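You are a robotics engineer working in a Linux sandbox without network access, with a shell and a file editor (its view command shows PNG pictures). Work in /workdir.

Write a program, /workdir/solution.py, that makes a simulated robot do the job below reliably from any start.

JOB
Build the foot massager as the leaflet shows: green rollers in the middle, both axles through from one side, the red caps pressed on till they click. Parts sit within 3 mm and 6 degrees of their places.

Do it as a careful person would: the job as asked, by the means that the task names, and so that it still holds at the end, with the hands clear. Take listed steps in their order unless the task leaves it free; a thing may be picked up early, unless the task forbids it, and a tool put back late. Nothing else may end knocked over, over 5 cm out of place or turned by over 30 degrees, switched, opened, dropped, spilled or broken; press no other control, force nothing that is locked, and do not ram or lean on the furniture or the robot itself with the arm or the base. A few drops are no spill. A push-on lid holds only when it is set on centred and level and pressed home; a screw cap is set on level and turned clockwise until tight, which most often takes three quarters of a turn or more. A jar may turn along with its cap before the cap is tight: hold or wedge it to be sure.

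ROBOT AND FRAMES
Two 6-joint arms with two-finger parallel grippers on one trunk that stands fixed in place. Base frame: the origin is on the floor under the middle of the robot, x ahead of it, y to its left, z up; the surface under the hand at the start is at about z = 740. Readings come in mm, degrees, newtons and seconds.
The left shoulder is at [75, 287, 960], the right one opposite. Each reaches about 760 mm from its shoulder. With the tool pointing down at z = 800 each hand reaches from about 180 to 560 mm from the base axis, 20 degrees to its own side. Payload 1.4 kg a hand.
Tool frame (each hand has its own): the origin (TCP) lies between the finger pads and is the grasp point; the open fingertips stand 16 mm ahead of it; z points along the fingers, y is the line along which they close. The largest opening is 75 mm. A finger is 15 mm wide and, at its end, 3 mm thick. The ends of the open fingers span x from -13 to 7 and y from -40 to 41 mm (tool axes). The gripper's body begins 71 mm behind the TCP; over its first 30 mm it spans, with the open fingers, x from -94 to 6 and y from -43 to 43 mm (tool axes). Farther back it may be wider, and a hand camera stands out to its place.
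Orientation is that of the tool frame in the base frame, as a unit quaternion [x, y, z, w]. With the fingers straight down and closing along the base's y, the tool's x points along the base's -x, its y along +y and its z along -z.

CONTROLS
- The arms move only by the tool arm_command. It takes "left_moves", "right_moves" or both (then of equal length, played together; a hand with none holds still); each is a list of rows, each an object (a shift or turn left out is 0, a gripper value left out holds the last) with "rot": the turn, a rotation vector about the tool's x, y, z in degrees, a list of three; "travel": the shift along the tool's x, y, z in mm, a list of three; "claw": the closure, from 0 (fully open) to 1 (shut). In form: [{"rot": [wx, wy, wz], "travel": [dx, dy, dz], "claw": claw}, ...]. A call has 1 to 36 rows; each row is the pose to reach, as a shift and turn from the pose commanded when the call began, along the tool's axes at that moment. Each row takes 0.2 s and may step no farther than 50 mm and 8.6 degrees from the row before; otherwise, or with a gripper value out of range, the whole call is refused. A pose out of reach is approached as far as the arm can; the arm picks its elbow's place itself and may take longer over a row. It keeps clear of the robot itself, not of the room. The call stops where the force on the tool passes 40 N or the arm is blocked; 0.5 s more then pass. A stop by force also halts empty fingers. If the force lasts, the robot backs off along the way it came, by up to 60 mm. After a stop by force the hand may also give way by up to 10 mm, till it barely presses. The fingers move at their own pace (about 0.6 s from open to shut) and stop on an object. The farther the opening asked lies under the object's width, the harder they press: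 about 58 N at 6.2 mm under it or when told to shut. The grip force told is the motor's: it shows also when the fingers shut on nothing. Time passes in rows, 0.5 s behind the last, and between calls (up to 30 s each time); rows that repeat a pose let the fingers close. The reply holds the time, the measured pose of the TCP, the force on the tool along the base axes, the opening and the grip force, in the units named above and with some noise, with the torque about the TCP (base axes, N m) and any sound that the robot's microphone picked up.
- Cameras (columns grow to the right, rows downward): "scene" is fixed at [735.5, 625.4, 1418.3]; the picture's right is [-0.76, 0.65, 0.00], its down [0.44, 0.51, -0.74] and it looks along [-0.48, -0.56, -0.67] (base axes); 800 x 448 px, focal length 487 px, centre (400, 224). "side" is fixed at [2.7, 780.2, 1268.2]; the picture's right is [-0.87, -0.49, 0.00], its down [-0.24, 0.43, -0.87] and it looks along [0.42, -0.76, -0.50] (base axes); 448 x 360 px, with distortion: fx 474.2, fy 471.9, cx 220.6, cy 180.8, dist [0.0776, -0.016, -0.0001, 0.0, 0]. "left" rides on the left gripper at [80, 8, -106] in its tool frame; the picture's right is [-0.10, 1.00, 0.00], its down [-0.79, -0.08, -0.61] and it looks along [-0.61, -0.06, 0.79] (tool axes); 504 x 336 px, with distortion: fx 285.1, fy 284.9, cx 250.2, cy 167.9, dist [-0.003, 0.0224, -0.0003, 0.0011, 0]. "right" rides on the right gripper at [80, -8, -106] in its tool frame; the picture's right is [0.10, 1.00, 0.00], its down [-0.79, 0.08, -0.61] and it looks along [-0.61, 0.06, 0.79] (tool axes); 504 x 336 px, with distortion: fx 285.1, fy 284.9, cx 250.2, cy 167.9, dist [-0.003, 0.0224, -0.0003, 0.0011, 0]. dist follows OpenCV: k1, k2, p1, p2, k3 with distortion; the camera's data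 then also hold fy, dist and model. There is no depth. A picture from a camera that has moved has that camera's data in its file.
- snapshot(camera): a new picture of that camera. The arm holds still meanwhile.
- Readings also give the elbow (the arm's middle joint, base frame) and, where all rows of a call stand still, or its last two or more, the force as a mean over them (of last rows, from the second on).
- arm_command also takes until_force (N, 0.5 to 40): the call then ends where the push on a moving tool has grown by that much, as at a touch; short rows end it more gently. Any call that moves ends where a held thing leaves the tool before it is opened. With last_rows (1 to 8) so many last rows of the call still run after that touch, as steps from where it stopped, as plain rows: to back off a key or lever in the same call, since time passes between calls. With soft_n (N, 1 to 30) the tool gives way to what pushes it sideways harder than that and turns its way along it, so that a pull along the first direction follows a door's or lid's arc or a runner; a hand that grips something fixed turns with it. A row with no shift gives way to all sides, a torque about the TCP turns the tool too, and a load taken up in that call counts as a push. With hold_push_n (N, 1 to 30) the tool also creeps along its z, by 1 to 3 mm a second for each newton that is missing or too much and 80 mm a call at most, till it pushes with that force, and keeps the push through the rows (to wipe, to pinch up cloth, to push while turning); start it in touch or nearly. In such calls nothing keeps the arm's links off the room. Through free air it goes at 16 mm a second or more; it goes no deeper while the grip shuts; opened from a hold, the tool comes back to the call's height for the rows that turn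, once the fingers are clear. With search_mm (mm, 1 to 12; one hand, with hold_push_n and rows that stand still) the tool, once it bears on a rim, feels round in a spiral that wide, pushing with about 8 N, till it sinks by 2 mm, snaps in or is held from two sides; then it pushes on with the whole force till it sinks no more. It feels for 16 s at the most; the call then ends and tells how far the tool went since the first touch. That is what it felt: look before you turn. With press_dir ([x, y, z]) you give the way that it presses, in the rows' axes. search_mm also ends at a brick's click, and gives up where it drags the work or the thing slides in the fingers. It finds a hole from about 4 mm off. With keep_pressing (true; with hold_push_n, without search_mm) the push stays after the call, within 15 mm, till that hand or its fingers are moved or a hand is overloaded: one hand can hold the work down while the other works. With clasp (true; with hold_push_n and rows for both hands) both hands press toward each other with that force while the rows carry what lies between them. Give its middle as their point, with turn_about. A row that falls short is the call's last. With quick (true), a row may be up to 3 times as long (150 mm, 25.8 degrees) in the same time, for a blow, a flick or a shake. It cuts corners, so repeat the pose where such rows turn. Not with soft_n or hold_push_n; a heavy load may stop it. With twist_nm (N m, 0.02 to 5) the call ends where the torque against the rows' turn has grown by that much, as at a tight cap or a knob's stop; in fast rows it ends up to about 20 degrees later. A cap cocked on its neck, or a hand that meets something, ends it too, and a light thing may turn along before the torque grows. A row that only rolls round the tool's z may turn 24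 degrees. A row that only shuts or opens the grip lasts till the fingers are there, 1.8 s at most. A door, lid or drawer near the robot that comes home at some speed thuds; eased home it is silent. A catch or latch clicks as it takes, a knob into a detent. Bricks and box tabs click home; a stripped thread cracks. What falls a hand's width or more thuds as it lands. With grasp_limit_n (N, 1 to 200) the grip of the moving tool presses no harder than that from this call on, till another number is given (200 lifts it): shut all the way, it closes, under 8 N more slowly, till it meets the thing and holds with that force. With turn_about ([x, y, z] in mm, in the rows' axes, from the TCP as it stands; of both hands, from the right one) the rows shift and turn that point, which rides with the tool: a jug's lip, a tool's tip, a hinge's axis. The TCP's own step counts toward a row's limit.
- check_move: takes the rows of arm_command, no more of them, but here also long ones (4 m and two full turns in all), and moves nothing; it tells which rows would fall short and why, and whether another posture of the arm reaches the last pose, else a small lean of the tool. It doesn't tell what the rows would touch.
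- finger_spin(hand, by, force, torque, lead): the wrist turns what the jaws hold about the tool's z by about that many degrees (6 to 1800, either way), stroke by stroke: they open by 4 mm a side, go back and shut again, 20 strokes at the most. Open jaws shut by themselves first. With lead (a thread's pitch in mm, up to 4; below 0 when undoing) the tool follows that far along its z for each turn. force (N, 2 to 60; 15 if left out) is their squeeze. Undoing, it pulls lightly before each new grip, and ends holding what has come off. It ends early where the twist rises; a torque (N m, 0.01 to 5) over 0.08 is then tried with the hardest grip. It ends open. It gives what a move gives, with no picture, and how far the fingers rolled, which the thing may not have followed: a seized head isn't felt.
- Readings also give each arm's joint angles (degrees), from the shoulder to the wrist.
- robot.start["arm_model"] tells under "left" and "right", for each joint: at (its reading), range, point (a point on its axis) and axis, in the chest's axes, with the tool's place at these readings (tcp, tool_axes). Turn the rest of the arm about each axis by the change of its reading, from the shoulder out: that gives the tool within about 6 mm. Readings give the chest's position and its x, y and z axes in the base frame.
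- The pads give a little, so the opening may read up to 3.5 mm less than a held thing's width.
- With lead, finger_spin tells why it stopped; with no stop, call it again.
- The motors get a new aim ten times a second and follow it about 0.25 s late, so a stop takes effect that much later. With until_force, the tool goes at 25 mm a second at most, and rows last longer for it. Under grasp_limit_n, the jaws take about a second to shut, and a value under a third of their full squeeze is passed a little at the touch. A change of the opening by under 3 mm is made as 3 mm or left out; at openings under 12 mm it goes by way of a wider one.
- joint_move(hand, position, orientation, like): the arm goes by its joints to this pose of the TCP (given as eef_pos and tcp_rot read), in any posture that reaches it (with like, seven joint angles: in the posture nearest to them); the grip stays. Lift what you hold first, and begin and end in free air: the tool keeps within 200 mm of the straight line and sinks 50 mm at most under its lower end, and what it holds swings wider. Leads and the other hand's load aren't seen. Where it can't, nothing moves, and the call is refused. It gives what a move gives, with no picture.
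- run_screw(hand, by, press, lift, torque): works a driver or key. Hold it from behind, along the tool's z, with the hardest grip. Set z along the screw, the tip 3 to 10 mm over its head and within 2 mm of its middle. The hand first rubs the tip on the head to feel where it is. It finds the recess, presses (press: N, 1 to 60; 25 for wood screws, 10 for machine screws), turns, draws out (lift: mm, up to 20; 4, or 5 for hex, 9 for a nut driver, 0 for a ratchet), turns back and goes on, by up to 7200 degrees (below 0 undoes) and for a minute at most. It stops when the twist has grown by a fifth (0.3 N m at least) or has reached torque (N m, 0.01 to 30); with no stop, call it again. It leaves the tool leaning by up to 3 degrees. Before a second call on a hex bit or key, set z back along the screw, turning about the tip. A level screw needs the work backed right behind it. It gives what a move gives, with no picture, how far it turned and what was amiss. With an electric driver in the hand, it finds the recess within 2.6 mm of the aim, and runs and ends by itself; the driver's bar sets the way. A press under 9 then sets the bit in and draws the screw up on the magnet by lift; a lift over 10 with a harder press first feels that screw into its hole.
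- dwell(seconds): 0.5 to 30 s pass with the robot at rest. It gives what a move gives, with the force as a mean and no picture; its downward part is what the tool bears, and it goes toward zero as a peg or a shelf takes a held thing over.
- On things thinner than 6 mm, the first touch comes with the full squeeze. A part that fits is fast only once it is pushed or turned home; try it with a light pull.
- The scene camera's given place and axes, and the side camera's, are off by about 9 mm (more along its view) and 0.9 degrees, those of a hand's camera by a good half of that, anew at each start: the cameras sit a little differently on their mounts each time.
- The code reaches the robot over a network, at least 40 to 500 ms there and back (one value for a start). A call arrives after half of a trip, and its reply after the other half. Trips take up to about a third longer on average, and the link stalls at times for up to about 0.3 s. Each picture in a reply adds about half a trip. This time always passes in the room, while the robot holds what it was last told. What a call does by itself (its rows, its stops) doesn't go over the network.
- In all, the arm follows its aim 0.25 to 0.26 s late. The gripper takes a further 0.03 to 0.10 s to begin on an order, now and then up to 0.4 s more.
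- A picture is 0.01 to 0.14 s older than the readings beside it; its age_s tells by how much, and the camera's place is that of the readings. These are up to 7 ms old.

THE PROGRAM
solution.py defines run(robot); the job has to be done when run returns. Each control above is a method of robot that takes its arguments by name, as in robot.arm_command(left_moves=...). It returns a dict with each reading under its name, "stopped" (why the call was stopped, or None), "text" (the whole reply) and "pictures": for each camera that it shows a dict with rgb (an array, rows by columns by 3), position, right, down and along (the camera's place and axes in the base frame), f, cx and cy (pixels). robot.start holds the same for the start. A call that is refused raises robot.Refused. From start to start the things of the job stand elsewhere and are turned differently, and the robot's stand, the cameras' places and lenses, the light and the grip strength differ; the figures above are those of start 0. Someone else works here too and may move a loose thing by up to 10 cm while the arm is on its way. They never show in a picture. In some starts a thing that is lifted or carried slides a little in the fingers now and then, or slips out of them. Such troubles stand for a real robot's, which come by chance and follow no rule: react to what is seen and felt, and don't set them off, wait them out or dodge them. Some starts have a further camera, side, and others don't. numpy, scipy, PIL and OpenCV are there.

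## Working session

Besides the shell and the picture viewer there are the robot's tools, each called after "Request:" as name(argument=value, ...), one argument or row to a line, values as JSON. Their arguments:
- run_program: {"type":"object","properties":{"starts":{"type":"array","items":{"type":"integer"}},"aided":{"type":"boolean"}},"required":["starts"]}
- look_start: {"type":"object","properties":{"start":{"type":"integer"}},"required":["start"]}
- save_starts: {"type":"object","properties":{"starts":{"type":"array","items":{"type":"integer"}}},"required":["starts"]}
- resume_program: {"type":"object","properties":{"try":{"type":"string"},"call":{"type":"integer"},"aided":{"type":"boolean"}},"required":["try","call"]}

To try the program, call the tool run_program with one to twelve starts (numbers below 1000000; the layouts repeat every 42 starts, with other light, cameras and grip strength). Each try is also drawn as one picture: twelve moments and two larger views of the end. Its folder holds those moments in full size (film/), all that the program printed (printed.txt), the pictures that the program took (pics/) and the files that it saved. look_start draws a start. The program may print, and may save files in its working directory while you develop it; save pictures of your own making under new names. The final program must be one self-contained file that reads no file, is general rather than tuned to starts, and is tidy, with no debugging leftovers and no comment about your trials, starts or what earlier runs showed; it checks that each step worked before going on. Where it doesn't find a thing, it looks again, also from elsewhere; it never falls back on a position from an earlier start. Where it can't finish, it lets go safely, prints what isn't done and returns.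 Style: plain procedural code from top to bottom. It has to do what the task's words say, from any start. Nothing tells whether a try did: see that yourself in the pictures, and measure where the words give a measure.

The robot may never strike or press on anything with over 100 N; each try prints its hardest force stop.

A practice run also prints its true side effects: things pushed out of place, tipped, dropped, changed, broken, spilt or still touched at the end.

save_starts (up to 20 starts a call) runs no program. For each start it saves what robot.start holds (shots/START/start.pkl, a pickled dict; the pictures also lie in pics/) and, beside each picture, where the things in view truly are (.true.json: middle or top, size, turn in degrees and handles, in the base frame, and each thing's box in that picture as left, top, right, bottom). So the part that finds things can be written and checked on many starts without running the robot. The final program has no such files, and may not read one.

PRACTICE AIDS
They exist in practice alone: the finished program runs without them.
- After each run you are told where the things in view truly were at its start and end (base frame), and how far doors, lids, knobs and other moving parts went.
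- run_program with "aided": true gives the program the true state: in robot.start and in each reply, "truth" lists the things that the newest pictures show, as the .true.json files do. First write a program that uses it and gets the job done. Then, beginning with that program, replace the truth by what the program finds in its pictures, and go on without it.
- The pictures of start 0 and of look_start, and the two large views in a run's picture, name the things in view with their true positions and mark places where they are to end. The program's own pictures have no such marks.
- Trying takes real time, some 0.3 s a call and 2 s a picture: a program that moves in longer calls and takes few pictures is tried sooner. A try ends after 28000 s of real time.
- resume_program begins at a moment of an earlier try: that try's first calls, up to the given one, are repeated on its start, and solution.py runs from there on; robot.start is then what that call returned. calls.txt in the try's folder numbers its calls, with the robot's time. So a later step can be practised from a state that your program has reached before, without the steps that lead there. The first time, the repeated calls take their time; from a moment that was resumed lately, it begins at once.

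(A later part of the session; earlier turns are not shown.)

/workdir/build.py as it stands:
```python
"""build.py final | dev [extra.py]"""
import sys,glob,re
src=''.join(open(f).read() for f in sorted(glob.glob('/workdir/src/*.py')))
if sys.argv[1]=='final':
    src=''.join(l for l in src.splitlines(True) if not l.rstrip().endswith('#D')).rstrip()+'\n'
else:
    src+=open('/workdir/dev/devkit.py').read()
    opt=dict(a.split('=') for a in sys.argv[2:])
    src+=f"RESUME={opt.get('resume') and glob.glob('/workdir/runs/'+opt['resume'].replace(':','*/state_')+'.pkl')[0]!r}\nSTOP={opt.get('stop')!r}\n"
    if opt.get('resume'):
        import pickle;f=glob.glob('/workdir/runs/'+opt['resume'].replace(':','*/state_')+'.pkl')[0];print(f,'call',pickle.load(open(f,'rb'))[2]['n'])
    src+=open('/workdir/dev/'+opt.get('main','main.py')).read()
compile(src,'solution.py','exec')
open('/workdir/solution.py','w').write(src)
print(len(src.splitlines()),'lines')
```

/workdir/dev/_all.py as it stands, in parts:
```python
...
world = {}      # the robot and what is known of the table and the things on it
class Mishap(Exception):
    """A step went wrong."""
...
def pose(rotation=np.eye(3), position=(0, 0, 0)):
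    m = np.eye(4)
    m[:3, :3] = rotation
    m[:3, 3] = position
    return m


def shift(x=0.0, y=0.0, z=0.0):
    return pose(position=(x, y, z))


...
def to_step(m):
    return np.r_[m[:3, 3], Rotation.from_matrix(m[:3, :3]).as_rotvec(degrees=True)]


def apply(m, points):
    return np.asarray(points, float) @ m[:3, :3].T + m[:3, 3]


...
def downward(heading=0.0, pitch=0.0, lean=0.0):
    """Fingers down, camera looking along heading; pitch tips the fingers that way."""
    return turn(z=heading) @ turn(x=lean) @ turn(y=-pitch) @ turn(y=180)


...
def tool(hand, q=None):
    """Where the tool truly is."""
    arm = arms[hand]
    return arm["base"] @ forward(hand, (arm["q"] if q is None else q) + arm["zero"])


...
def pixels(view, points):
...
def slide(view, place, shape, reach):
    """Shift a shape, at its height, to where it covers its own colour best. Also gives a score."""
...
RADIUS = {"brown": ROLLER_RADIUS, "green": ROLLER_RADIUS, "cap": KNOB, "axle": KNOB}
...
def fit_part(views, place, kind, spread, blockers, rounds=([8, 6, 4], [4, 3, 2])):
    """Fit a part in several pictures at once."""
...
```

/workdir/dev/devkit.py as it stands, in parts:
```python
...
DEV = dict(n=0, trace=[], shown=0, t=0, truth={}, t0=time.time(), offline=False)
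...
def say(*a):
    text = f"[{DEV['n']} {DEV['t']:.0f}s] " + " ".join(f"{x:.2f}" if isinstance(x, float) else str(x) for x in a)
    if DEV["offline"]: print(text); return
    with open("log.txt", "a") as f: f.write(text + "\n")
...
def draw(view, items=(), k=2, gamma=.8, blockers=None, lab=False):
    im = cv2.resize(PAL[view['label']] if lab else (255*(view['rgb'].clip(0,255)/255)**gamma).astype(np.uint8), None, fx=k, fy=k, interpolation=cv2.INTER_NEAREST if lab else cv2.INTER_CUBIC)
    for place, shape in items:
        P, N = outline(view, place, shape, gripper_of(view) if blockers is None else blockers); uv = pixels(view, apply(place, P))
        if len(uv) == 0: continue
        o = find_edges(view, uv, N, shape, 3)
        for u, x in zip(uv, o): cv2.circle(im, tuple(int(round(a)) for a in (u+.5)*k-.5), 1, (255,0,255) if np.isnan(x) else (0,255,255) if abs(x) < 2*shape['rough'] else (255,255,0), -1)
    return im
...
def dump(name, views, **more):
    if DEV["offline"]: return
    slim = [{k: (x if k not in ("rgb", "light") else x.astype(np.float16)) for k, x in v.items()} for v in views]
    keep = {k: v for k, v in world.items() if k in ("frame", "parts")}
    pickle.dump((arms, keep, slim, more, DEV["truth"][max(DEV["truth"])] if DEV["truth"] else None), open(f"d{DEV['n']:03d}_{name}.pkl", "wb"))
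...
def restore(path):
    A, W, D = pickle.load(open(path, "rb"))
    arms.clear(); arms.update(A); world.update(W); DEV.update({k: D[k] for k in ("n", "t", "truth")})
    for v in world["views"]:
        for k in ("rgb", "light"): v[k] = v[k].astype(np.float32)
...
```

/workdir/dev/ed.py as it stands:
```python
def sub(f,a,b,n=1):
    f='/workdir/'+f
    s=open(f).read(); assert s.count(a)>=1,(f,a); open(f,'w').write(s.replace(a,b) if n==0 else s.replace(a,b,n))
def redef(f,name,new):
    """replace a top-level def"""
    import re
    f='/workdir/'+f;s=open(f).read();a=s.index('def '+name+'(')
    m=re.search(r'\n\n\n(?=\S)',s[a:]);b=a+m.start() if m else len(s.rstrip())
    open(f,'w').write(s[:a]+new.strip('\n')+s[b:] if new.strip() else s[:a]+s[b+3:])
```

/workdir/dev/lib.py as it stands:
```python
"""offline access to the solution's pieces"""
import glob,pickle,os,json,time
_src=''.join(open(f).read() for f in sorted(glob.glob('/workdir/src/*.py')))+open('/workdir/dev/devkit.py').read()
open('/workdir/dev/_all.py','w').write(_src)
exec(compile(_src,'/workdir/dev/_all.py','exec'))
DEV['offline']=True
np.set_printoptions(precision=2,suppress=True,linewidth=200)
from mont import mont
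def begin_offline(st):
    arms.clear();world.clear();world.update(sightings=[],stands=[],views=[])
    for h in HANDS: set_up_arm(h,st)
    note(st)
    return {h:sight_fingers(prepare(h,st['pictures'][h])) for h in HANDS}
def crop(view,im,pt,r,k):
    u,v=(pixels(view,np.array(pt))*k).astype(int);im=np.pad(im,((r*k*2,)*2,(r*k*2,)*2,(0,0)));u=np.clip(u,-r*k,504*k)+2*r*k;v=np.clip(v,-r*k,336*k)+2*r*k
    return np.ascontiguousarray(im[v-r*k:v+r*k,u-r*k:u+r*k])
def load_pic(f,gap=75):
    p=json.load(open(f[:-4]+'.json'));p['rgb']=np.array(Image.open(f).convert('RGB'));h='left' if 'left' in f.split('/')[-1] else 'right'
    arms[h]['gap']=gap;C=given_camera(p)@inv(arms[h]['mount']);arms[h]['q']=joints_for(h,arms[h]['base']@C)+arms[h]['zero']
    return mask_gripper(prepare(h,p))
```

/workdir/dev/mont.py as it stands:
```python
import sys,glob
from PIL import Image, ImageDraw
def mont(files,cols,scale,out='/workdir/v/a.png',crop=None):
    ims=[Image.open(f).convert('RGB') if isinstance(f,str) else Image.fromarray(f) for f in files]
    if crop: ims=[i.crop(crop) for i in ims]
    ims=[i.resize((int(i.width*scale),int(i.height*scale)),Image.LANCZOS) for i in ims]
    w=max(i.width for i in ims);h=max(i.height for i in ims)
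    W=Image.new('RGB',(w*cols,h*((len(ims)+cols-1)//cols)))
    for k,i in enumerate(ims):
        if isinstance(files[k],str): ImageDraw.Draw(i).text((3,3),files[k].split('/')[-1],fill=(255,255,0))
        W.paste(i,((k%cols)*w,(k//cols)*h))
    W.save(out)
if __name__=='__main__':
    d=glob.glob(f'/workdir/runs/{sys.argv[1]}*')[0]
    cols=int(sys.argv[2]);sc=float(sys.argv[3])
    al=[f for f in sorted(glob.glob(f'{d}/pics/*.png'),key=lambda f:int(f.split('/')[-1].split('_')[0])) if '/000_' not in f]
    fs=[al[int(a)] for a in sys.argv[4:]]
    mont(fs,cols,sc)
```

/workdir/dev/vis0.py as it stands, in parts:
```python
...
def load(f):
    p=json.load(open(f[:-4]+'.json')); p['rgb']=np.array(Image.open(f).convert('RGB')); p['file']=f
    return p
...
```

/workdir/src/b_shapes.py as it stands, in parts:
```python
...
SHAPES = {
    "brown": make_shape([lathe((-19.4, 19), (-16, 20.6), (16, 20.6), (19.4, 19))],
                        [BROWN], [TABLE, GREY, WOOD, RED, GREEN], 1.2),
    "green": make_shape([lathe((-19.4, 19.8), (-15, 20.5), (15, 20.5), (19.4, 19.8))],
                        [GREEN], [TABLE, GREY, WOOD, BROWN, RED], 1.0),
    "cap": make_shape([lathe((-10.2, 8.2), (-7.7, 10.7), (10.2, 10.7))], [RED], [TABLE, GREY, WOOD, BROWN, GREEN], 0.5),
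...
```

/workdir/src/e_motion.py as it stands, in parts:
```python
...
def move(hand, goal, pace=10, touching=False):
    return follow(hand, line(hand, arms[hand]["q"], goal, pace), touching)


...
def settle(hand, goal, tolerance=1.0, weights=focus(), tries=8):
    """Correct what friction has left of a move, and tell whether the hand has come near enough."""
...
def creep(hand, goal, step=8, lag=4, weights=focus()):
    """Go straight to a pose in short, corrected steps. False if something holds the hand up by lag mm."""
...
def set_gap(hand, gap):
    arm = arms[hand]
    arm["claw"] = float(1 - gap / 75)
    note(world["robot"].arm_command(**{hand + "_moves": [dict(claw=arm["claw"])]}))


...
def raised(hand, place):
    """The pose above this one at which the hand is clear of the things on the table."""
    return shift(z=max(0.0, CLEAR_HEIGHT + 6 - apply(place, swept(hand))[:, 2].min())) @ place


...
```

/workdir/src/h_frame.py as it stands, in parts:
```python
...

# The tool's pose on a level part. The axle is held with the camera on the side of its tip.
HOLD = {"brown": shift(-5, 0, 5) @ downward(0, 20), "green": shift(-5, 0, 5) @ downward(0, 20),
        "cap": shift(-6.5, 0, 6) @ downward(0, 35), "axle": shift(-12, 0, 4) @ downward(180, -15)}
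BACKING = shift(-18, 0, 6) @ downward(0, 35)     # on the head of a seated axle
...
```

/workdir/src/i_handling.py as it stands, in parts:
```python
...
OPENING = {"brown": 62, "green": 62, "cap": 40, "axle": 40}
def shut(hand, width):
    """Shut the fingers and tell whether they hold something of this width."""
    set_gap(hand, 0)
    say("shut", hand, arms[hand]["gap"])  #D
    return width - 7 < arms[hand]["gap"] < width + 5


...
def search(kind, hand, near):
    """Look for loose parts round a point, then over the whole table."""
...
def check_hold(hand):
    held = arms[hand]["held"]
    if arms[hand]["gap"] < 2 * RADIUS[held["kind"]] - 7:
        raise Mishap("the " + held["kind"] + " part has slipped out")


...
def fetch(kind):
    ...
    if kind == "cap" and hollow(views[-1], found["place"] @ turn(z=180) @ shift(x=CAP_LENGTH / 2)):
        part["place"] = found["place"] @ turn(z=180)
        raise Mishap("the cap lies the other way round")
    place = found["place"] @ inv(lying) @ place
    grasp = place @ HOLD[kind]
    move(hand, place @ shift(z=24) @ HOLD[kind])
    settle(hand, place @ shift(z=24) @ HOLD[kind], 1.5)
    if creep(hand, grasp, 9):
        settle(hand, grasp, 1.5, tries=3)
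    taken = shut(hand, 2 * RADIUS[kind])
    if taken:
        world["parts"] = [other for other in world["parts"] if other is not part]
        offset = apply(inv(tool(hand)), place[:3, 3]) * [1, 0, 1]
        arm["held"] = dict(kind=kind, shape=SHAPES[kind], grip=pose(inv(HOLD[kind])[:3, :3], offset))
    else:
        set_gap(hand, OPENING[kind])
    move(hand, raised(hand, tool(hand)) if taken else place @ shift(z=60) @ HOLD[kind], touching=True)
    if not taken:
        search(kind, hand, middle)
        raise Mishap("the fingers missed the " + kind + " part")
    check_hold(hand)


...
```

View /workdir/v/a.png

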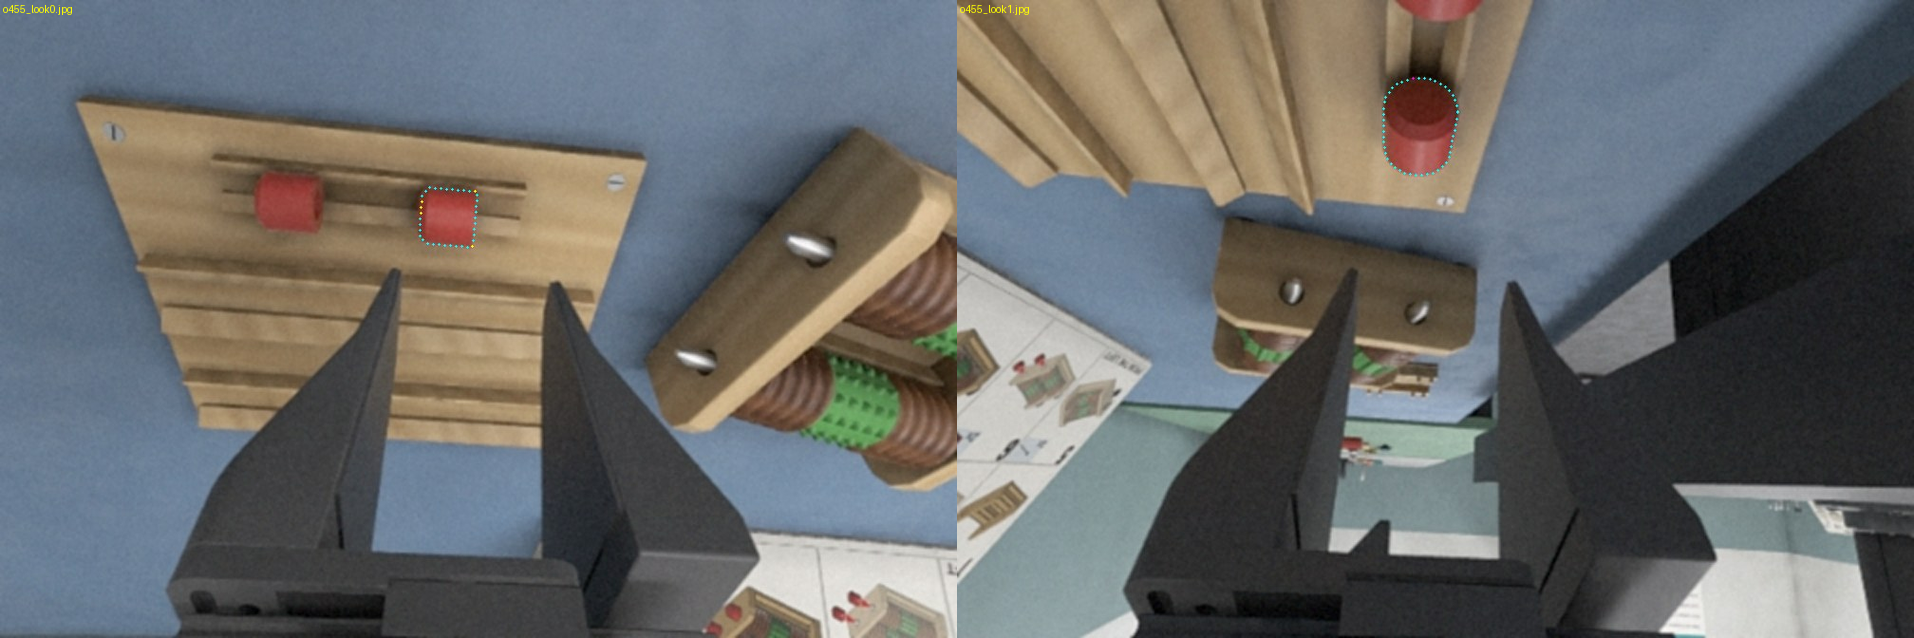

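View /workdir/runs/021_start0/film.png

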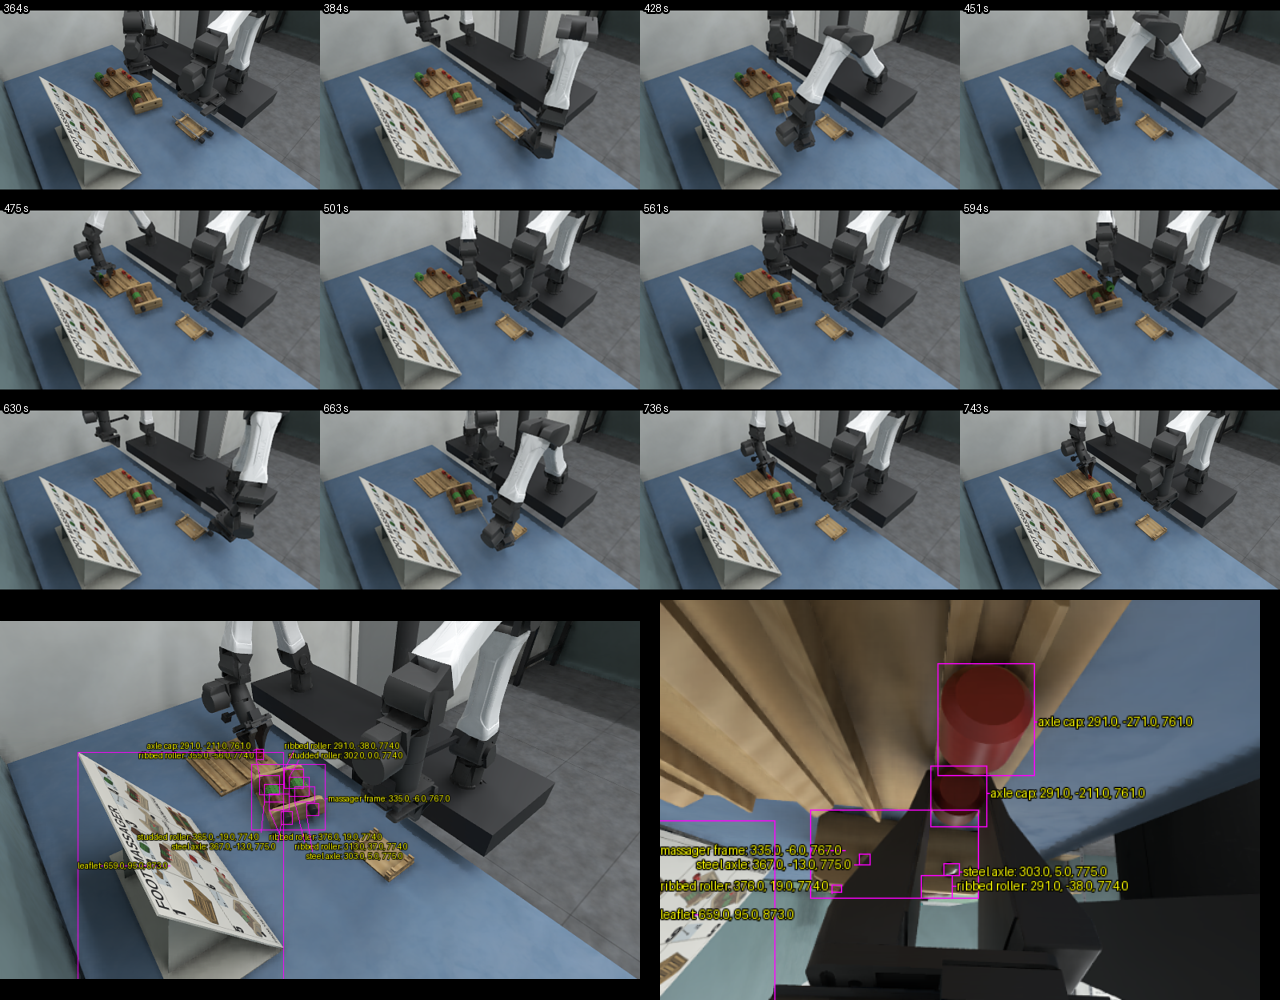

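```bash
cd /workdir/dev; ls ../runs/021_start0/pics/*right.png | tail -3; cat > t42.py <<'E'
from lib import *
restore('/workdir/runs/021_start0/state_failed.pkl')
P=sorted(glob.glob('/workdir/runs/021_start0/pics/*right.png'),key=lambda f:int(f.split('/')[-1].split('_')[0]))[-2:]
V=[load_pic(f,40) for f in P]
cap=[p for p in world['parts'] if p['kind']=='cap'][0]['place']@shift(x=60)
f=fit_part(V,slide(V[1],cap,SHAPES['cap'],14)[0],'cap',[6,6,4,.01,1,8],[]);print(f)
cap=f['place'];pickle.dump((V,cap),open('/tmp/cap.pkl','wb'))
ims=[crop(v,draw(v,[],k=8,gamma=.6),cap[:3,3]+[0,-25,0] if i==0 else cap[:3,3]+[0,-10,0],r,8) for i,(v,r) in enumerate(zip(V,(70,70)))]
for v,i in zip(V,(0,1)): print(pixels(v,cap[:3,3]+[0,-25,0] if i==0 else cap[:3,3]+[0,-10,0])*8-560)
mont(ims,2,0.85)
E
python3 t42.py
```

```text
../runs/021_start0/pics/497_right.png
../runs/021_start0/pics/504_right.png
../runs/021_start0/pics/506_right.png
{'kind': 'cap', 'place': array([[  -0.02,   -1.  ,   -0.  ,  287.22],
       [   1.  ,   -0.02,    0.  , -208.35],
       [  -0.  ,    0.  ,    1.  ,  762.86],
       [   0.  ,    0.  ,    0.  ,    1.  ]]), 'agree': np.int64(81), 'share': np.float64(0.987997256515775), 'sure': np.int64(2)}
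[1048.9   323.61]
[1397.19 -124.14]
```

View /workdir/v/a.png

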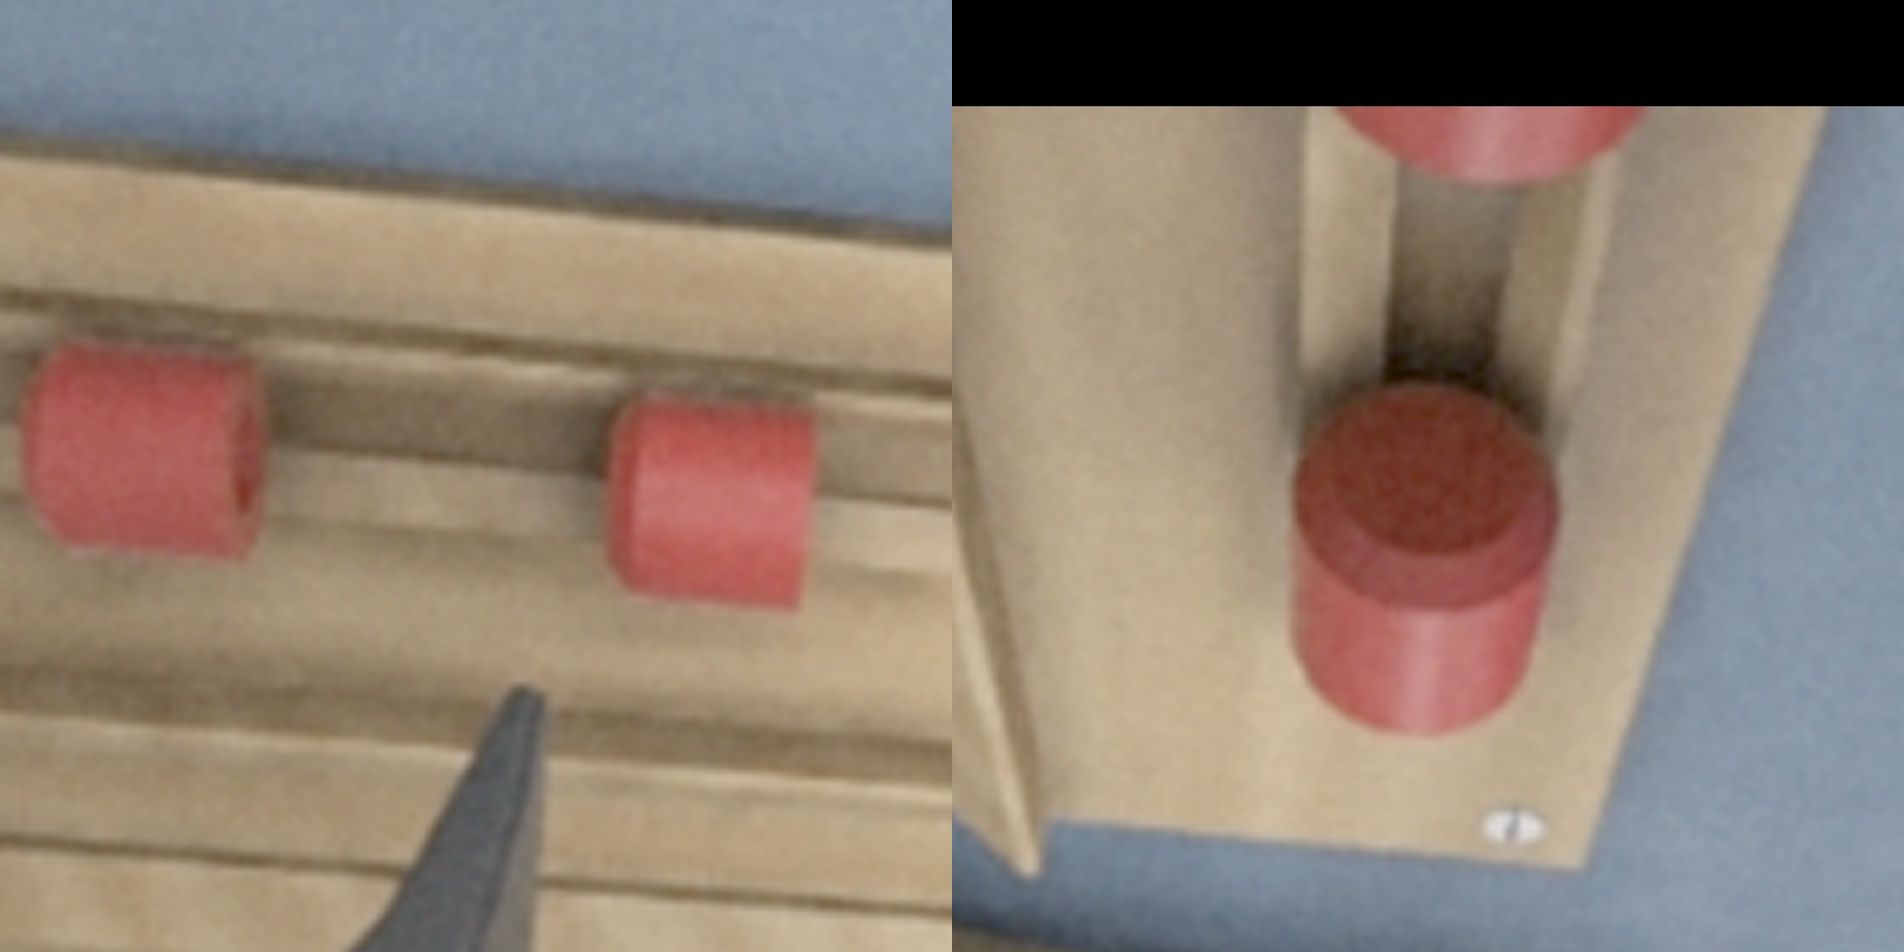

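```bash
cd /workdir/dev; cat > t43.py <<'E'
from lib import *
from scipy.optimize import least_squares
V,cap=pickle.load(open('/tmp/cap.pkl','rb'))
off=[np.array([1048,323]),np.array([1397,-125])]
def uv(i,x,y): return (np.array([x-952*i,y])/0.85+off[i])/8
def tri(a,b):
    def r(p): return np.r_[pixels(V[0],apply(cap,(p[0],p[2],p[3])))-uv(0,*a),pixels(V[1],apply(cap,(p[1],p[2],p[3])))-uv(1,*b)]
    return least_squares(r,[-30,-30,0,-5]).x
print('near outer, upper edge of dark band',tri((476,327),(1603,250)))
print('near outer, lower edge of dark band',tri((476,343),(1603,250)))
print('near top',tri((476,368),(1580,250)))
print('far inner',tri((476,462),(1393,250)))
print('far top',tri((476,530),(1315,250)), tri((476,530),(1300,250)))
E
python3 t43.py
```

```text
near outer, upper edge of dark band [-26.46 -22.71  11.87 -11.71]
near outer, lower edge of dark band [-26.08 -25.64  11.53  -8.83]
near top [-25.85 -27.4    9.65  -6.86]
far inner [-26.47 -22.14  -3.89 -10.1 ]
far top [-25.83 -26.98  -9.36  -4.66] [-26.1  -24.9  -10.58  -6.5 ]
```

```bash
cd /workdir; cat > /tmp/e1.py <<'E'
import sys; sys.path.insert(0,'/workdir/dev')
from ed import *
sub('src/h_frame.py','"cap": shift(-6.5, 0, 6) @ downward(0, 35)','"cap": shift(-7.5, 0, 11.5) @ downward(0, 35)')
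sub('src/h_frame.py',"# The tool's pose on a level part. The axle is held with the camera on the side of its tip.","# The tool's pose on a level part. The axle is held with the camera on the side of its tip, and the\n# cap high up, above the slats of its cradle.")
sub('src/i_handling.py','''        settle(hand, grasp, 1.5, tries=3)
    taken = shut(hand, 2 * RADIUS[kind])
    if taken:
        world["parts"] = [other for other in world["parts"] if other is not part]
        offset = apply(inv(tool(hand)), place[:3, 3]) * [1, 0, 1]
        arm["held"] = dict(kind=kind, shape=SHAPES[kind], grip=pose(inv(HOLD[kind])[:3, :3], offset))
    else:
        set_gap(hand, OPENING[kind])
    move(hand, raised(hand, tool(hand)) if taken else place @ shift(z=60) @ HOLD[kind], touching=True)
    if not taken:
        search(kind, hand, middle)
        raise Mishap("the fingers missed the " + kind + " part")
    check_hold(hand)
''','''        settle(hand, grasp, 1.0 if kind == "cap" else 1.5, tries=5)
    taken = shut(hand, 2 * RADIUS[kind])
    offset = apply(inv(tool(hand)), place[:3, 3]) * [1, 0, 1]
    say("grasped", to_step(inv(place) @ tool(hand) @ inv(HOLD[kind])))  #D
    if not taken or not creep(hand, place @ shift(z=10) @ HOLD[kind], 11, 6):
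        set_gap(hand, OPENING[kind])
        move(hand, place @ shift(z=60) @ HOLD[kind], touching=True)
        search(kind, hand, middle)
        raise Mishap("the " + kind + " part hasn't come up with the fingers")
    world["parts"] = [other for other in world["parts"] if other is not part]
    arm["held"] = dict(kind=kind, shape=SHAPES[kind], grip=pose(inv(HOLD[kind])[:3, :3], offset))
    move(hand, raised(hand, tool(hand)), touching=True)
    check_hold(hand)
''')
E
python3 /tmp/e1.py; python3 build.py dev resume=021:axle-1
```

```text
/workdir/runs/021_start0/state_axle-1.pkl call 449
1771 lines
```

Request:
resume_program(
  try="021_start0",
  call=449,
  aided=true,
)

```text
start 0: the program ran to its end; ended at 895 s after 117 calls; force stops 0; side effects: fr axle0 is still touched; fr cap1 is still touched; picture: runs/022_start0/film.png
truly, at the start (base frame, mm): massager frame middle [426.0, 309.0, 767.0], turned 79.0 degrees; ribbed roller middle [426.0, -170.0, 772.0], turned 65.0 degrees; studded roller middle [426.0, -310.0, 772.0], turned -96.0 degrees; ribbed roller middle [351.0, -240.0, 772.0], turned -145.0 degrees; ribbed roller middle [351.0, -310.0, 772.0], turned -158.0 degrees; studded roller middle [351.0, -170.0, 772.0], turned -12.0 degrees; ribbed roller middle [426.0, -240.0, 772.0], turned -96.0 degrees; steel axle middle [254.0, 271.0, 760.0], turned 0.0 degrees; steel axle middle [308.0, 271.0, 760.0], turned 0.0 degrees; axle cap middle [291.0, -211.0, 761.0], turned 90.0 degrees; axle cap middle [291.0, -271.0, 761.0], turned 90.0 degrees; leaflet middle [659.0, 95.0, 873.0], turned -93.0 degrees
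truly, at the end (base frame, mm): massager frame middle [335.0, -6.0, 767.0], turned 73.0 degrees; ribbed roller middle [377.0, 20.0, 774.0], turned -17.0 degrees; studded roller middle [303.0, 1.0, 774.0], turned -17.0 degrees; ribbed roller middle [355.0, -55.0, 774.0], turned -17.0 degrees; ribbed roller middle [291.0, -37.0, 774.0], turned -17.0 degrees; studded roller middle [366.0, -18.0, 774.0], turned -17.0 degrees; ribbed roller middle [314.0, 38.0, 774.0], turned -17.0 degrees; steel axle middle [304.0, 6.0, 775.0], turned -17.0 degrees; steel axle middle [367.0, -12.0, 775.0], turned -17.0 degrees; axle cap middle [339.0, -98.0, 750.0], turned 68.0 degrees; axle cap middle [271.0, -106.0, 778.0], turned 74.0 degrees; leaflet middle [659.0, 95.0, 873.0], turned -93.0 degrees
```

```bash
cd /workdir; ./lg | grep -v "held seen [-1-9]" | grep -v "look [lr].* 0 0 0 1" >/dev/null; cat runs/022*/log.txt | grep -v "held seen [-1-9]" | sed 's/ribb\[[^]]*\]//g; s/stud\[[^]]*\]//g; s/array//g' | cut -c1-260
```

```text
[451 721s]    look right 0 0 0 1
[455 730s] close look cap 81 0.98 2 [-0.2 -7.5 -0.2  0.   0.  -0.1]
[455 730s]    hollow 66.957306 66.957306
[456 732s]    settle right [1.4]
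[457 733s]    settle right [1.2]
[459 735s]    settle right [4.6 2. ]
[460 736s]    settle right [3.1]
[461 737s]    settle right [3.1 0.6]
[462 738s] shut right 21.10
[462 738s] grasped [ 0.3  1.4 -0.7  0.6 -0.1  0.3]
[463 739s]    settle right [1.9]
[465 747s]    look left 0 0 0 1
[467 752s] frame seen left 139 0.95 [ 0.5 -0.3 -0.7 -0.  -0.1 -0.1]
[470 757s] frame seen left 136 0.95 [-0.2 -0.8  0.2  0.  -0.3 -0.1]
[470 757s] head 40 1.00 [-1.3  0.  -0.   0.  -0.  -0. ]
[474 762s]    settle left [2.  4.1 2.1 1.2]
[475 763s]    settle left [1.4]
[476 764s]    settle left [1.2]
[477 765s]    settle left [1.2]
[479 767s]    settle left [1.2 1.2 0.8]
[480 768s] shut left 20.70
[485 777s]    settle right [2.1 2.  2.3 2.5 1.4]
[486 777s] frame seen right 116 0.92 [0.6 0.5 1.3 0.2 0.1 0.1]
[486 777s] held seen 0 1 19 0.56 1 [ 0.2 -0.1 -0.7  0.   0.   0. ]
[486 777s] TRUTH frame [335.0, -6.0, 767.0] 254.0       stee[ -1.8 -33.8  35. ] stee[-2.1 32.7 35. ] axle[121.9  31.8  69. ]
[487 780s]    settle right [1.3]
[488 780s] frame seen right 68 0.85 [ 0.6 -0.5  0.9  0.4 -0.1 -0.4]
[488 780s] held seen 0 1 24 0.75 1 [ 2.6 -0.   0.2  0.  -0.1  0. ]
[488 780s] TRUTH frame [335.0, -6.0, 767.0] 254.0       stee[ -1.8 -33.8  35. ] stee[-2.1 32.7 35. ] axle[115.4  33.1  38. ]
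[493 786s]    settle right [0.9 1.2 0.8 0.9 0.9 0.4]
[494 787s]    settle right [0.8]
[495 787s] cap on 17 True [ 0.3  0.5  0.8 -0.  -0.1 -0.1] frame [335.0, -6.0, 767.0] 254.0       stee[ -1.8 -33.8  35. ] stee[-2.1 32.7 35. ] axle[108.1  33.1  38. ]
[496 788s]    settle right [1.]
[497 788s] cap on 13 True [ 0.4  0.5 -0.8  0.2  0.1 -0. ] frame [335.0, -6.0, 767.0] 254.0       stee[ -1.8 -33.8  35. ] stee[-2.1 32.7 35. ] axle[104.2  32.   37. ]
[499 791s]    settle right [2.3 1.8]
[500 791s] cap on 9 True [-1.6  1.2 -1.7  0.2  0.4 -0.2] frame [335.0, -6.0, 767.0] 254.0       stee[ -1.8 -33.8  35. ] stee[-2.1 32.7 35. ] axle[102.3  31.4  36. ]
[501 792s] squeeze 3.00 True [([ 0.8,  0.1,  0.6,  0.1, -0.1,  0. ]), ([-0.1,  0.1, -0.1,  0. ,  0. ,  0. ])] -206.28 [3.5, 1.7, -1.0] [0.3, -1.3, -1.1]
[502 793s] squeeze 4.50 True [([ 1.9, -0.4,  0.5,  0.1, -0.2, -0.1]), ([ 0. ,  0.3, -0.1,  0.1, -0. , -0. ])] -205.14 [1.5, 4.6, -0.2] [-1.0, -2.2, -1.2]
[503 794s] squeeze 6.00 True [([ 2.4, -0.5,  0.8,  0.1, -0.2, -0.1]), ([-0.2,  0.3, -0. ,  0.1, -0. , -0.1])] -204.44 [0.7, 5.1, 0.2] [-0.5, -4.0, -2.9]
[504 795s] squeeze 7.50 True [([ 2.9, -0.5,  0.8,  0.2, -0.2, -0.2]), ([-1.5,  0.3,  0.6,  0.1,  0.1,  0.2])] -202.39 [-0.4, 5.9, -0.4] [-2.2, -3.5, -2.3]
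[505 796s] squeeze 9.00 True [([ 3.7, -1.7,  1.5,  0.2, -0.2, -0.6]), ([-1. , -0.4,  0.4,  0.2, -0.2,  0.3])] -200.61 [-2.2, 6.1, 0.6] [-2.6, -4.9, -3.4]
[506 797s] squeeze 10.50 True [([ 4.3, -1.8,  2.3,  0.3, -0.3, -0.6]), ([-1.2, -0.5,  0.1,  0.3, -0.4,  0.3])] -198.74 [1.5, 5.2, 0.0] [-3.3, -5.6, -4.1]
[507 798s] squeeze 12.00 True [([ 6.5, -3.7,  2.6,  0.3, -0.4, -1. ]), ([-3. , -1.9,  0. , -0. , -0.3,  0.4])] -193.44 [-1.9, 6.4, 0.2] [-3.7, -6.6, -2.1]
[508 799s] squeeze 13.50 True [([ 6.4, -3.1,  2.5,  0.4, -0.4, -0.9]), ([-0.5, -1.7,  0. , -0.2, -0.3,  0.1])] -192.98 [-0.4, 7.6, 0.1] [-4.4, -9.6, -2.0]
[509 800s] squeeze 15.00 True [([ 6.5, -3.3,  2.5,  0.4, -0.4, -1. ]), ([-0.7, -1.1, -0.2, -0.3, -0.3, -0.1])] -192.17 [-0.7, 8.9, -0.2] [-3.9, -9.8, -1.2]
[510 801s] squeeze 16.50 True [([ 6.3, -3.1,  2.2,  0.3, -0.3, -0.9]), ([-1.2, -0.7, -0.1, -0.3, -0.3, -0.1])] -191.17 [0.9, 9.3, -0.3] [-4.8, -12.1, -1.5]
[511 802s] squeeze 18.00 True [([ 6.2, -3.6,  2.7,  0.3, -0.3, -1. ]), ([-1.1, -0.4, -0. , -0. , -0.4, -0.1])] -190.06 [1.1, 9.3, 0.5] [-4.3, -13.0, -2.5]
[512 803s] squeeze 19.50 True [([ 5.6, -3.6,  2.8,  0.3, -0.2, -1.1]), ([-1.6,  0.2,  0.5,  0.1, -0.4, -0. ])] -188.93 [-0.5, 11.2, -0.2] [-6.3, -13.1, -0.7]
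[513 804s] squeeze 21.00 True [([ 5.4, -2.7,  2.4,  0.2, -0.1, -0.8]), ([-0.7,  0.5,  0.2, -0. , -0.5, -0.2])] -188.38 [3.5, 10.7, -0.3] [-4.7, -14.5, -0.9]
[514 806s] squeeze 22.50 True [([ 4.8, -2.5,  2.2,  0.2, -0.1, -0.8]), ([-1.1,  0.8,  0.4,  0.1, -0.5, -0.1])] -187.80 [2.6, 12.5, 0.2] [-7.1, -16.8, -0.4]
[515 806s] squeeze 24.00 True [([ 4.7, -2. ,  2.2,  0.3, -0.1, -0.7]), ([-0.5,  1.1,  0.3,  0.1, -0.4, -0.2])] -187.28 [4.8, 12.3, -0.2] [-6.7, -17.3, -0.2]
[516 808s] squeeze 25.50 True [([ 4.3, -0.6,  2. ,  0.3, -0.2, -0.5]), ([-1.1,  2.3, -0. ,  0.1, -0.4, -0.3])] -186.48 [5.1, 13.5, 1.1] [-7.7, -17.4, -3.2]
[517 809s] squeeze 27.00 True [([ 4.4, -0.6,  2.2,  0.3, -0.2, -0.5]), ([-0.3,  2.3, -0. , -0. , -0.4, -0.4])] -186.03 [6.7, 14.9, -0.8] [-6.4, -19.9, -0.7]
[518 810s] squeeze 28.50 True [([ 4.3, -0.1,  2.2,  0.5, -0.2, -0.3]), ([-0.4,  2.5,  0.1,  0.2, -0.4, -0.3])] -185.63 [8.0, 16.4, 0.3] [-8.0, -20.9, -1.0]
[519 811s] squeeze 30.00 True [([ 4.6, -0.6,  2.5,  0.6, -0.3, -0.4]), ([-0.4,  2.2,  0.2, -0. , -0.4, -0.4])] -184.95 [5.1, 16.7, 0.9] [-7.2, -22.1, -0.2]
[520 812s] squeeze 31.50 True [([ 4.6, -0.1,  2.4,  0.5, -0.3, -0.3]), ([-0.1,  2.3,  0.2,  0.1, -0.4, -0.4])] -184.69 [3.2, 19.7, 0.1] [-6.7, -24.5, -0.2]
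[521 813s] squeeze 33.00 True [([ 4.7,  0.3,  2.8,  0.5, -0.4, -0.3]), ([-0.2,  2.3,  0.3,  0.1, -0.4, -0.5])] -184.26 [6.9, 19.5, 0.4] [-6.0, -24.9, -0.4]
[522 814s] squeeze 34.50 True [([ 4.7,  0.4,  3. ,  0.6, -0.3, -0.3]), ([-0.3,  2.4,  0.5,  0.1, -0.3, -0.4])] -183.93 [4.2, 21.3, -0.4] [-5.7, -26.4, -0.5]
[523 815s] squeeze 36.00 True [([ 4.8,  0.7,  3.1,  0.7, -0.4, -0.3]), ([-0.3,  2.4,  0.6,  0.2, -0.3, -0.4])] -183.46 [6.1, 22.1, 0.4] [-6.8, -28.1, 1.3]
[524 816s] squeeze 37.50 True [([ 4.8,  0.8,  3.3,  0.6, -0.4, -0.3]), ([-0.4,  2.4,  0.7,  0.3, -0.3, -0.2])] -182.93 [5.2, 22.7, 0.2] [-7.1, -29.4, 0.4]
[526 818s] clicked False frame [334.0, -5.0, 767.0] 254.0       stee[ -2.  -32.8  35. ] stee[-5.5 33.8 36. ] axle[89.4 32.9 33. ]
[531 832s]    look right 0 0 0 1
[533 838s] frame seen right 148 0.98 [-0.7  0.1  0.2 -0.1 -0.3 -0.3]
[533 838s]    seated brown [-44.2  33. ] 19 0.73 [-1.1  0.2 -0.   0.  -0.  -1.1]
[533 838s]    seated brown [44. 33.] 20 0.95 [ 0.5  0.3 -0.   0.  -0.  -0.8]
[533 838s]    seated green [ 2.3 33. ] 49 1.00 [ 1.   0.8 -0.1  0.   0.   0.1]
[533 838s]    seated brown [-45. -33.] 22 0.69 [-0.3  1.  -0.  -0.  -0.  -1. ]
[533 838s]    seated brown [ 44.4 -33. ] 33 0.94 [-5.6  0.  -0.   0.   0.  -1.1]
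[533 838s]    seated green [  3.1 -33. ] 67 1.00 [-5.4  0.6 -0.1 -0.  -0.   0.3]
[533 838s] TRUTH frame [334.0, -5.0, 767.0] 254.0       stee[ -2.  -32.8  35. ] stee[-2.4 33.7 35. ] axle[86.8 31.1 10. ]
[533 838s] CHECKPOINT cap1
[534 839s]    look right 0 0 0 1
[538 849s] close look cap 87 0.99 2 [-1.1 -6.5 -0.5 -0.   0.2  0.9]
[538 849s]    hollow 88.604126 84.59943
[539 851s]    settle right [1.4]
[540 852s]    settle right [0.2]
[541 853s]    settle right [0.9]
[542 854s]    settle right [2.5]
[544 856s]    settle right [2.5 1.1 0.7]
[545 857s] shut right 21.10
[545 857s] grasped [ 0.1  1.4  0.1  0.7 -0.1 -0. ]
[546 858s]    settle right [2.5]
[548 866s]    look left 0 0 0 1
[550 872s] frame seen left 134 0.97 [-0.2 -0.3 -0.9 -0.  -0.   0. ]
[553 876s] frame seen left 157 0.91 [-0.6 -1.7  0.2  0.1 -0.2  0. ]
[553 876s] head 39 1.00 [-1.3  0.2 -0.  -0.  -0.  -0. ]
[554 878s]    settle left [1.3]
[555 879s]    settle left [1.4]
[556 880s]    settle left [1.1]
[557 881s]    settle left [1.6]
[559 884s]    settle left [1.6 1.5 0.5]
[560 885s] shut left 20.70
[562 891s]    settle right [1.8 1.4]
[563 891s] frame seen right 124 0.98 [ 0.4  1.2  1.5  0.2  0.1 -0.5]
[563 891s] held seen 0 1 23 0.64 1 [-1.1 -0.1 -0.2  0.  -0.2  0. ]
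[563 891s] TRUTH frame [335.0, -6.0, 767.0] 253.0       stee[ -2.4 -33.2  35. ] stee[-3.6 32.4 35. ] axle[86.8 30.7 10. ] axle[123.2 -33.5  68. ]
[565 895s]    settle right [2.  0.8]
[566 895s] frame not in view
[566 895s] held seen 0 1 18 0.53 0 [ 2.4  0.   1.3 -0.   0.  -0. ]
[566 895s] Traceback (most recent call last):
  File "solution.py", line 1767, in run
    step(); say("TRUTH", truth_local()); checkpoint(name)
    ~~~~^^
  File "solution.py", line 1754, in <lambda>
    yield f"cap{row}", lambda: press_cap(row)
                               ~~~~~~~~~^^^^^
  File "solution.py", line 1641, in press_cap
    sight_held(hand, [view])
    ~~~~~~~~~~^^^^^^^^^^^^^^
  File "solution.py", line 1367, in sight_held
    raise Mishap("the " + held["kind"] + " part is not to be seen in the hand")
<run_path>.Mishap: the cap part is not to be seen in the hand

[566 895s] CHECKPOINT failed
[566 895s] real 641.95
```

```bash
cd /workdir; ls runs/022_start0/pics/*.png | tr '\n' ' '; ls runs/022_start0/*.jpg | tr '\n' ' '; python3 - <<'E'
import pickle,sys
sys.path.insert(0,'dev')
from lib import *
restore('runs/022_start0/state_failed.pkl')
for n in (486,488,495,497,500,526,533,566): print(n,[(t['centre'],t['yaw'],t['tilt']) for t in DEV['truth'][n] if 'cap' in t['name']])
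P=sorted(glob.glob('/workdir/runs/022_start0/pics/*right.png'),key=lambda f:int(f.split('/')[-1].split('_')[0]))
d='runs/022_start0/'
mont([d+'o486_cap.jpg',d+'o488_cap.jpg']+[cv2.resize(np.array(Image.open(p).convert('RGB')),None,fx=2,fy=2,interpolation=cv2.INTER_CUBIC) for p in P[4:8]],2,0.9)
E
```

```text
runs/022_start0/pics/506_right.png runs/022_start0/pics/508_right.png runs/022_start0/pics/521_left.png runs/022_start0/pics/524_left.png runs/022_start0/pics/541_right.png runs/022_start0/pics/543_right.png runs/022_start0/pics/550_right.png runs/022_start0/pics/552_right.png runs/022_start0/pics/555_right.png runs/022_start0/pics/582_right.png runs/022_start0/pics/589_right.png runs/022_start0/pics/592_right.png runs/022_start0/pics/594_right.png runs/022_start0/pics/607_left.png runs/022_start0/pics/610_left.png runs/022_start0/pics/620_right.png runs/022_start0/pics/623_right.png runs/022_start0/o455_look0.jpg runs/022_start0/o455_look1.jpg runs/022_start0/o470_head.jpg runs/022_start0/o486_cap.jpg runs/022_start0/o486_held0.jpg runs/022_start0/o488_cap.jpg runs/022_start0/o488_held0.jpg runs/022_start0/o533_seated.jpg runs/022_start0/o538_look0.jpg runs/022_start0/o538_look1.jpg runs/022_start0/o553_head.jpg runs/022_start0/o563_cap.jpg runs/022_start0/o563_held0.jpg runs/022_start0/o566_held0.jpg runs/022_start0/o566_noframe.jpg 486 [([332.0, -132.0, 809.0], -49.0, 90), ([291.0, -271.0, 761.0], 90.0, 90)]
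488 [([335.0, -126.0, 778.0], 72.0, 108), ([291.0, -271.0, 761.0], 90.0, 90)]
495 [([337.0, -119.0, 778.0], 72.0, 108), ([291.0, -271.0, 761.0], 90.0, 90)]
497 [([337.0, -115.0, 777.0], 73.0, 107), ([291.0, -271.0, 761.0], 90.0, 90)]
500 [([337.0, -113.0, 776.0], 72.0, 107), ([291.0, -271.0, 761.0], 90.0, 90)]
526 [([341.0, -100.0, 773.0], 73.0, 105), ([291.0, -271.0, 761.0], 90.0, 90)]
533 [([340.0, -97.0, 750.0], 68.0, 180), ([291.0, -271.0, 761.0], 90.0, 90)]
566 [([339.0, -98.0, 750.0], 68.0, 180), ([271.0, -106.0, 778.0], 74.0, 112)]
```

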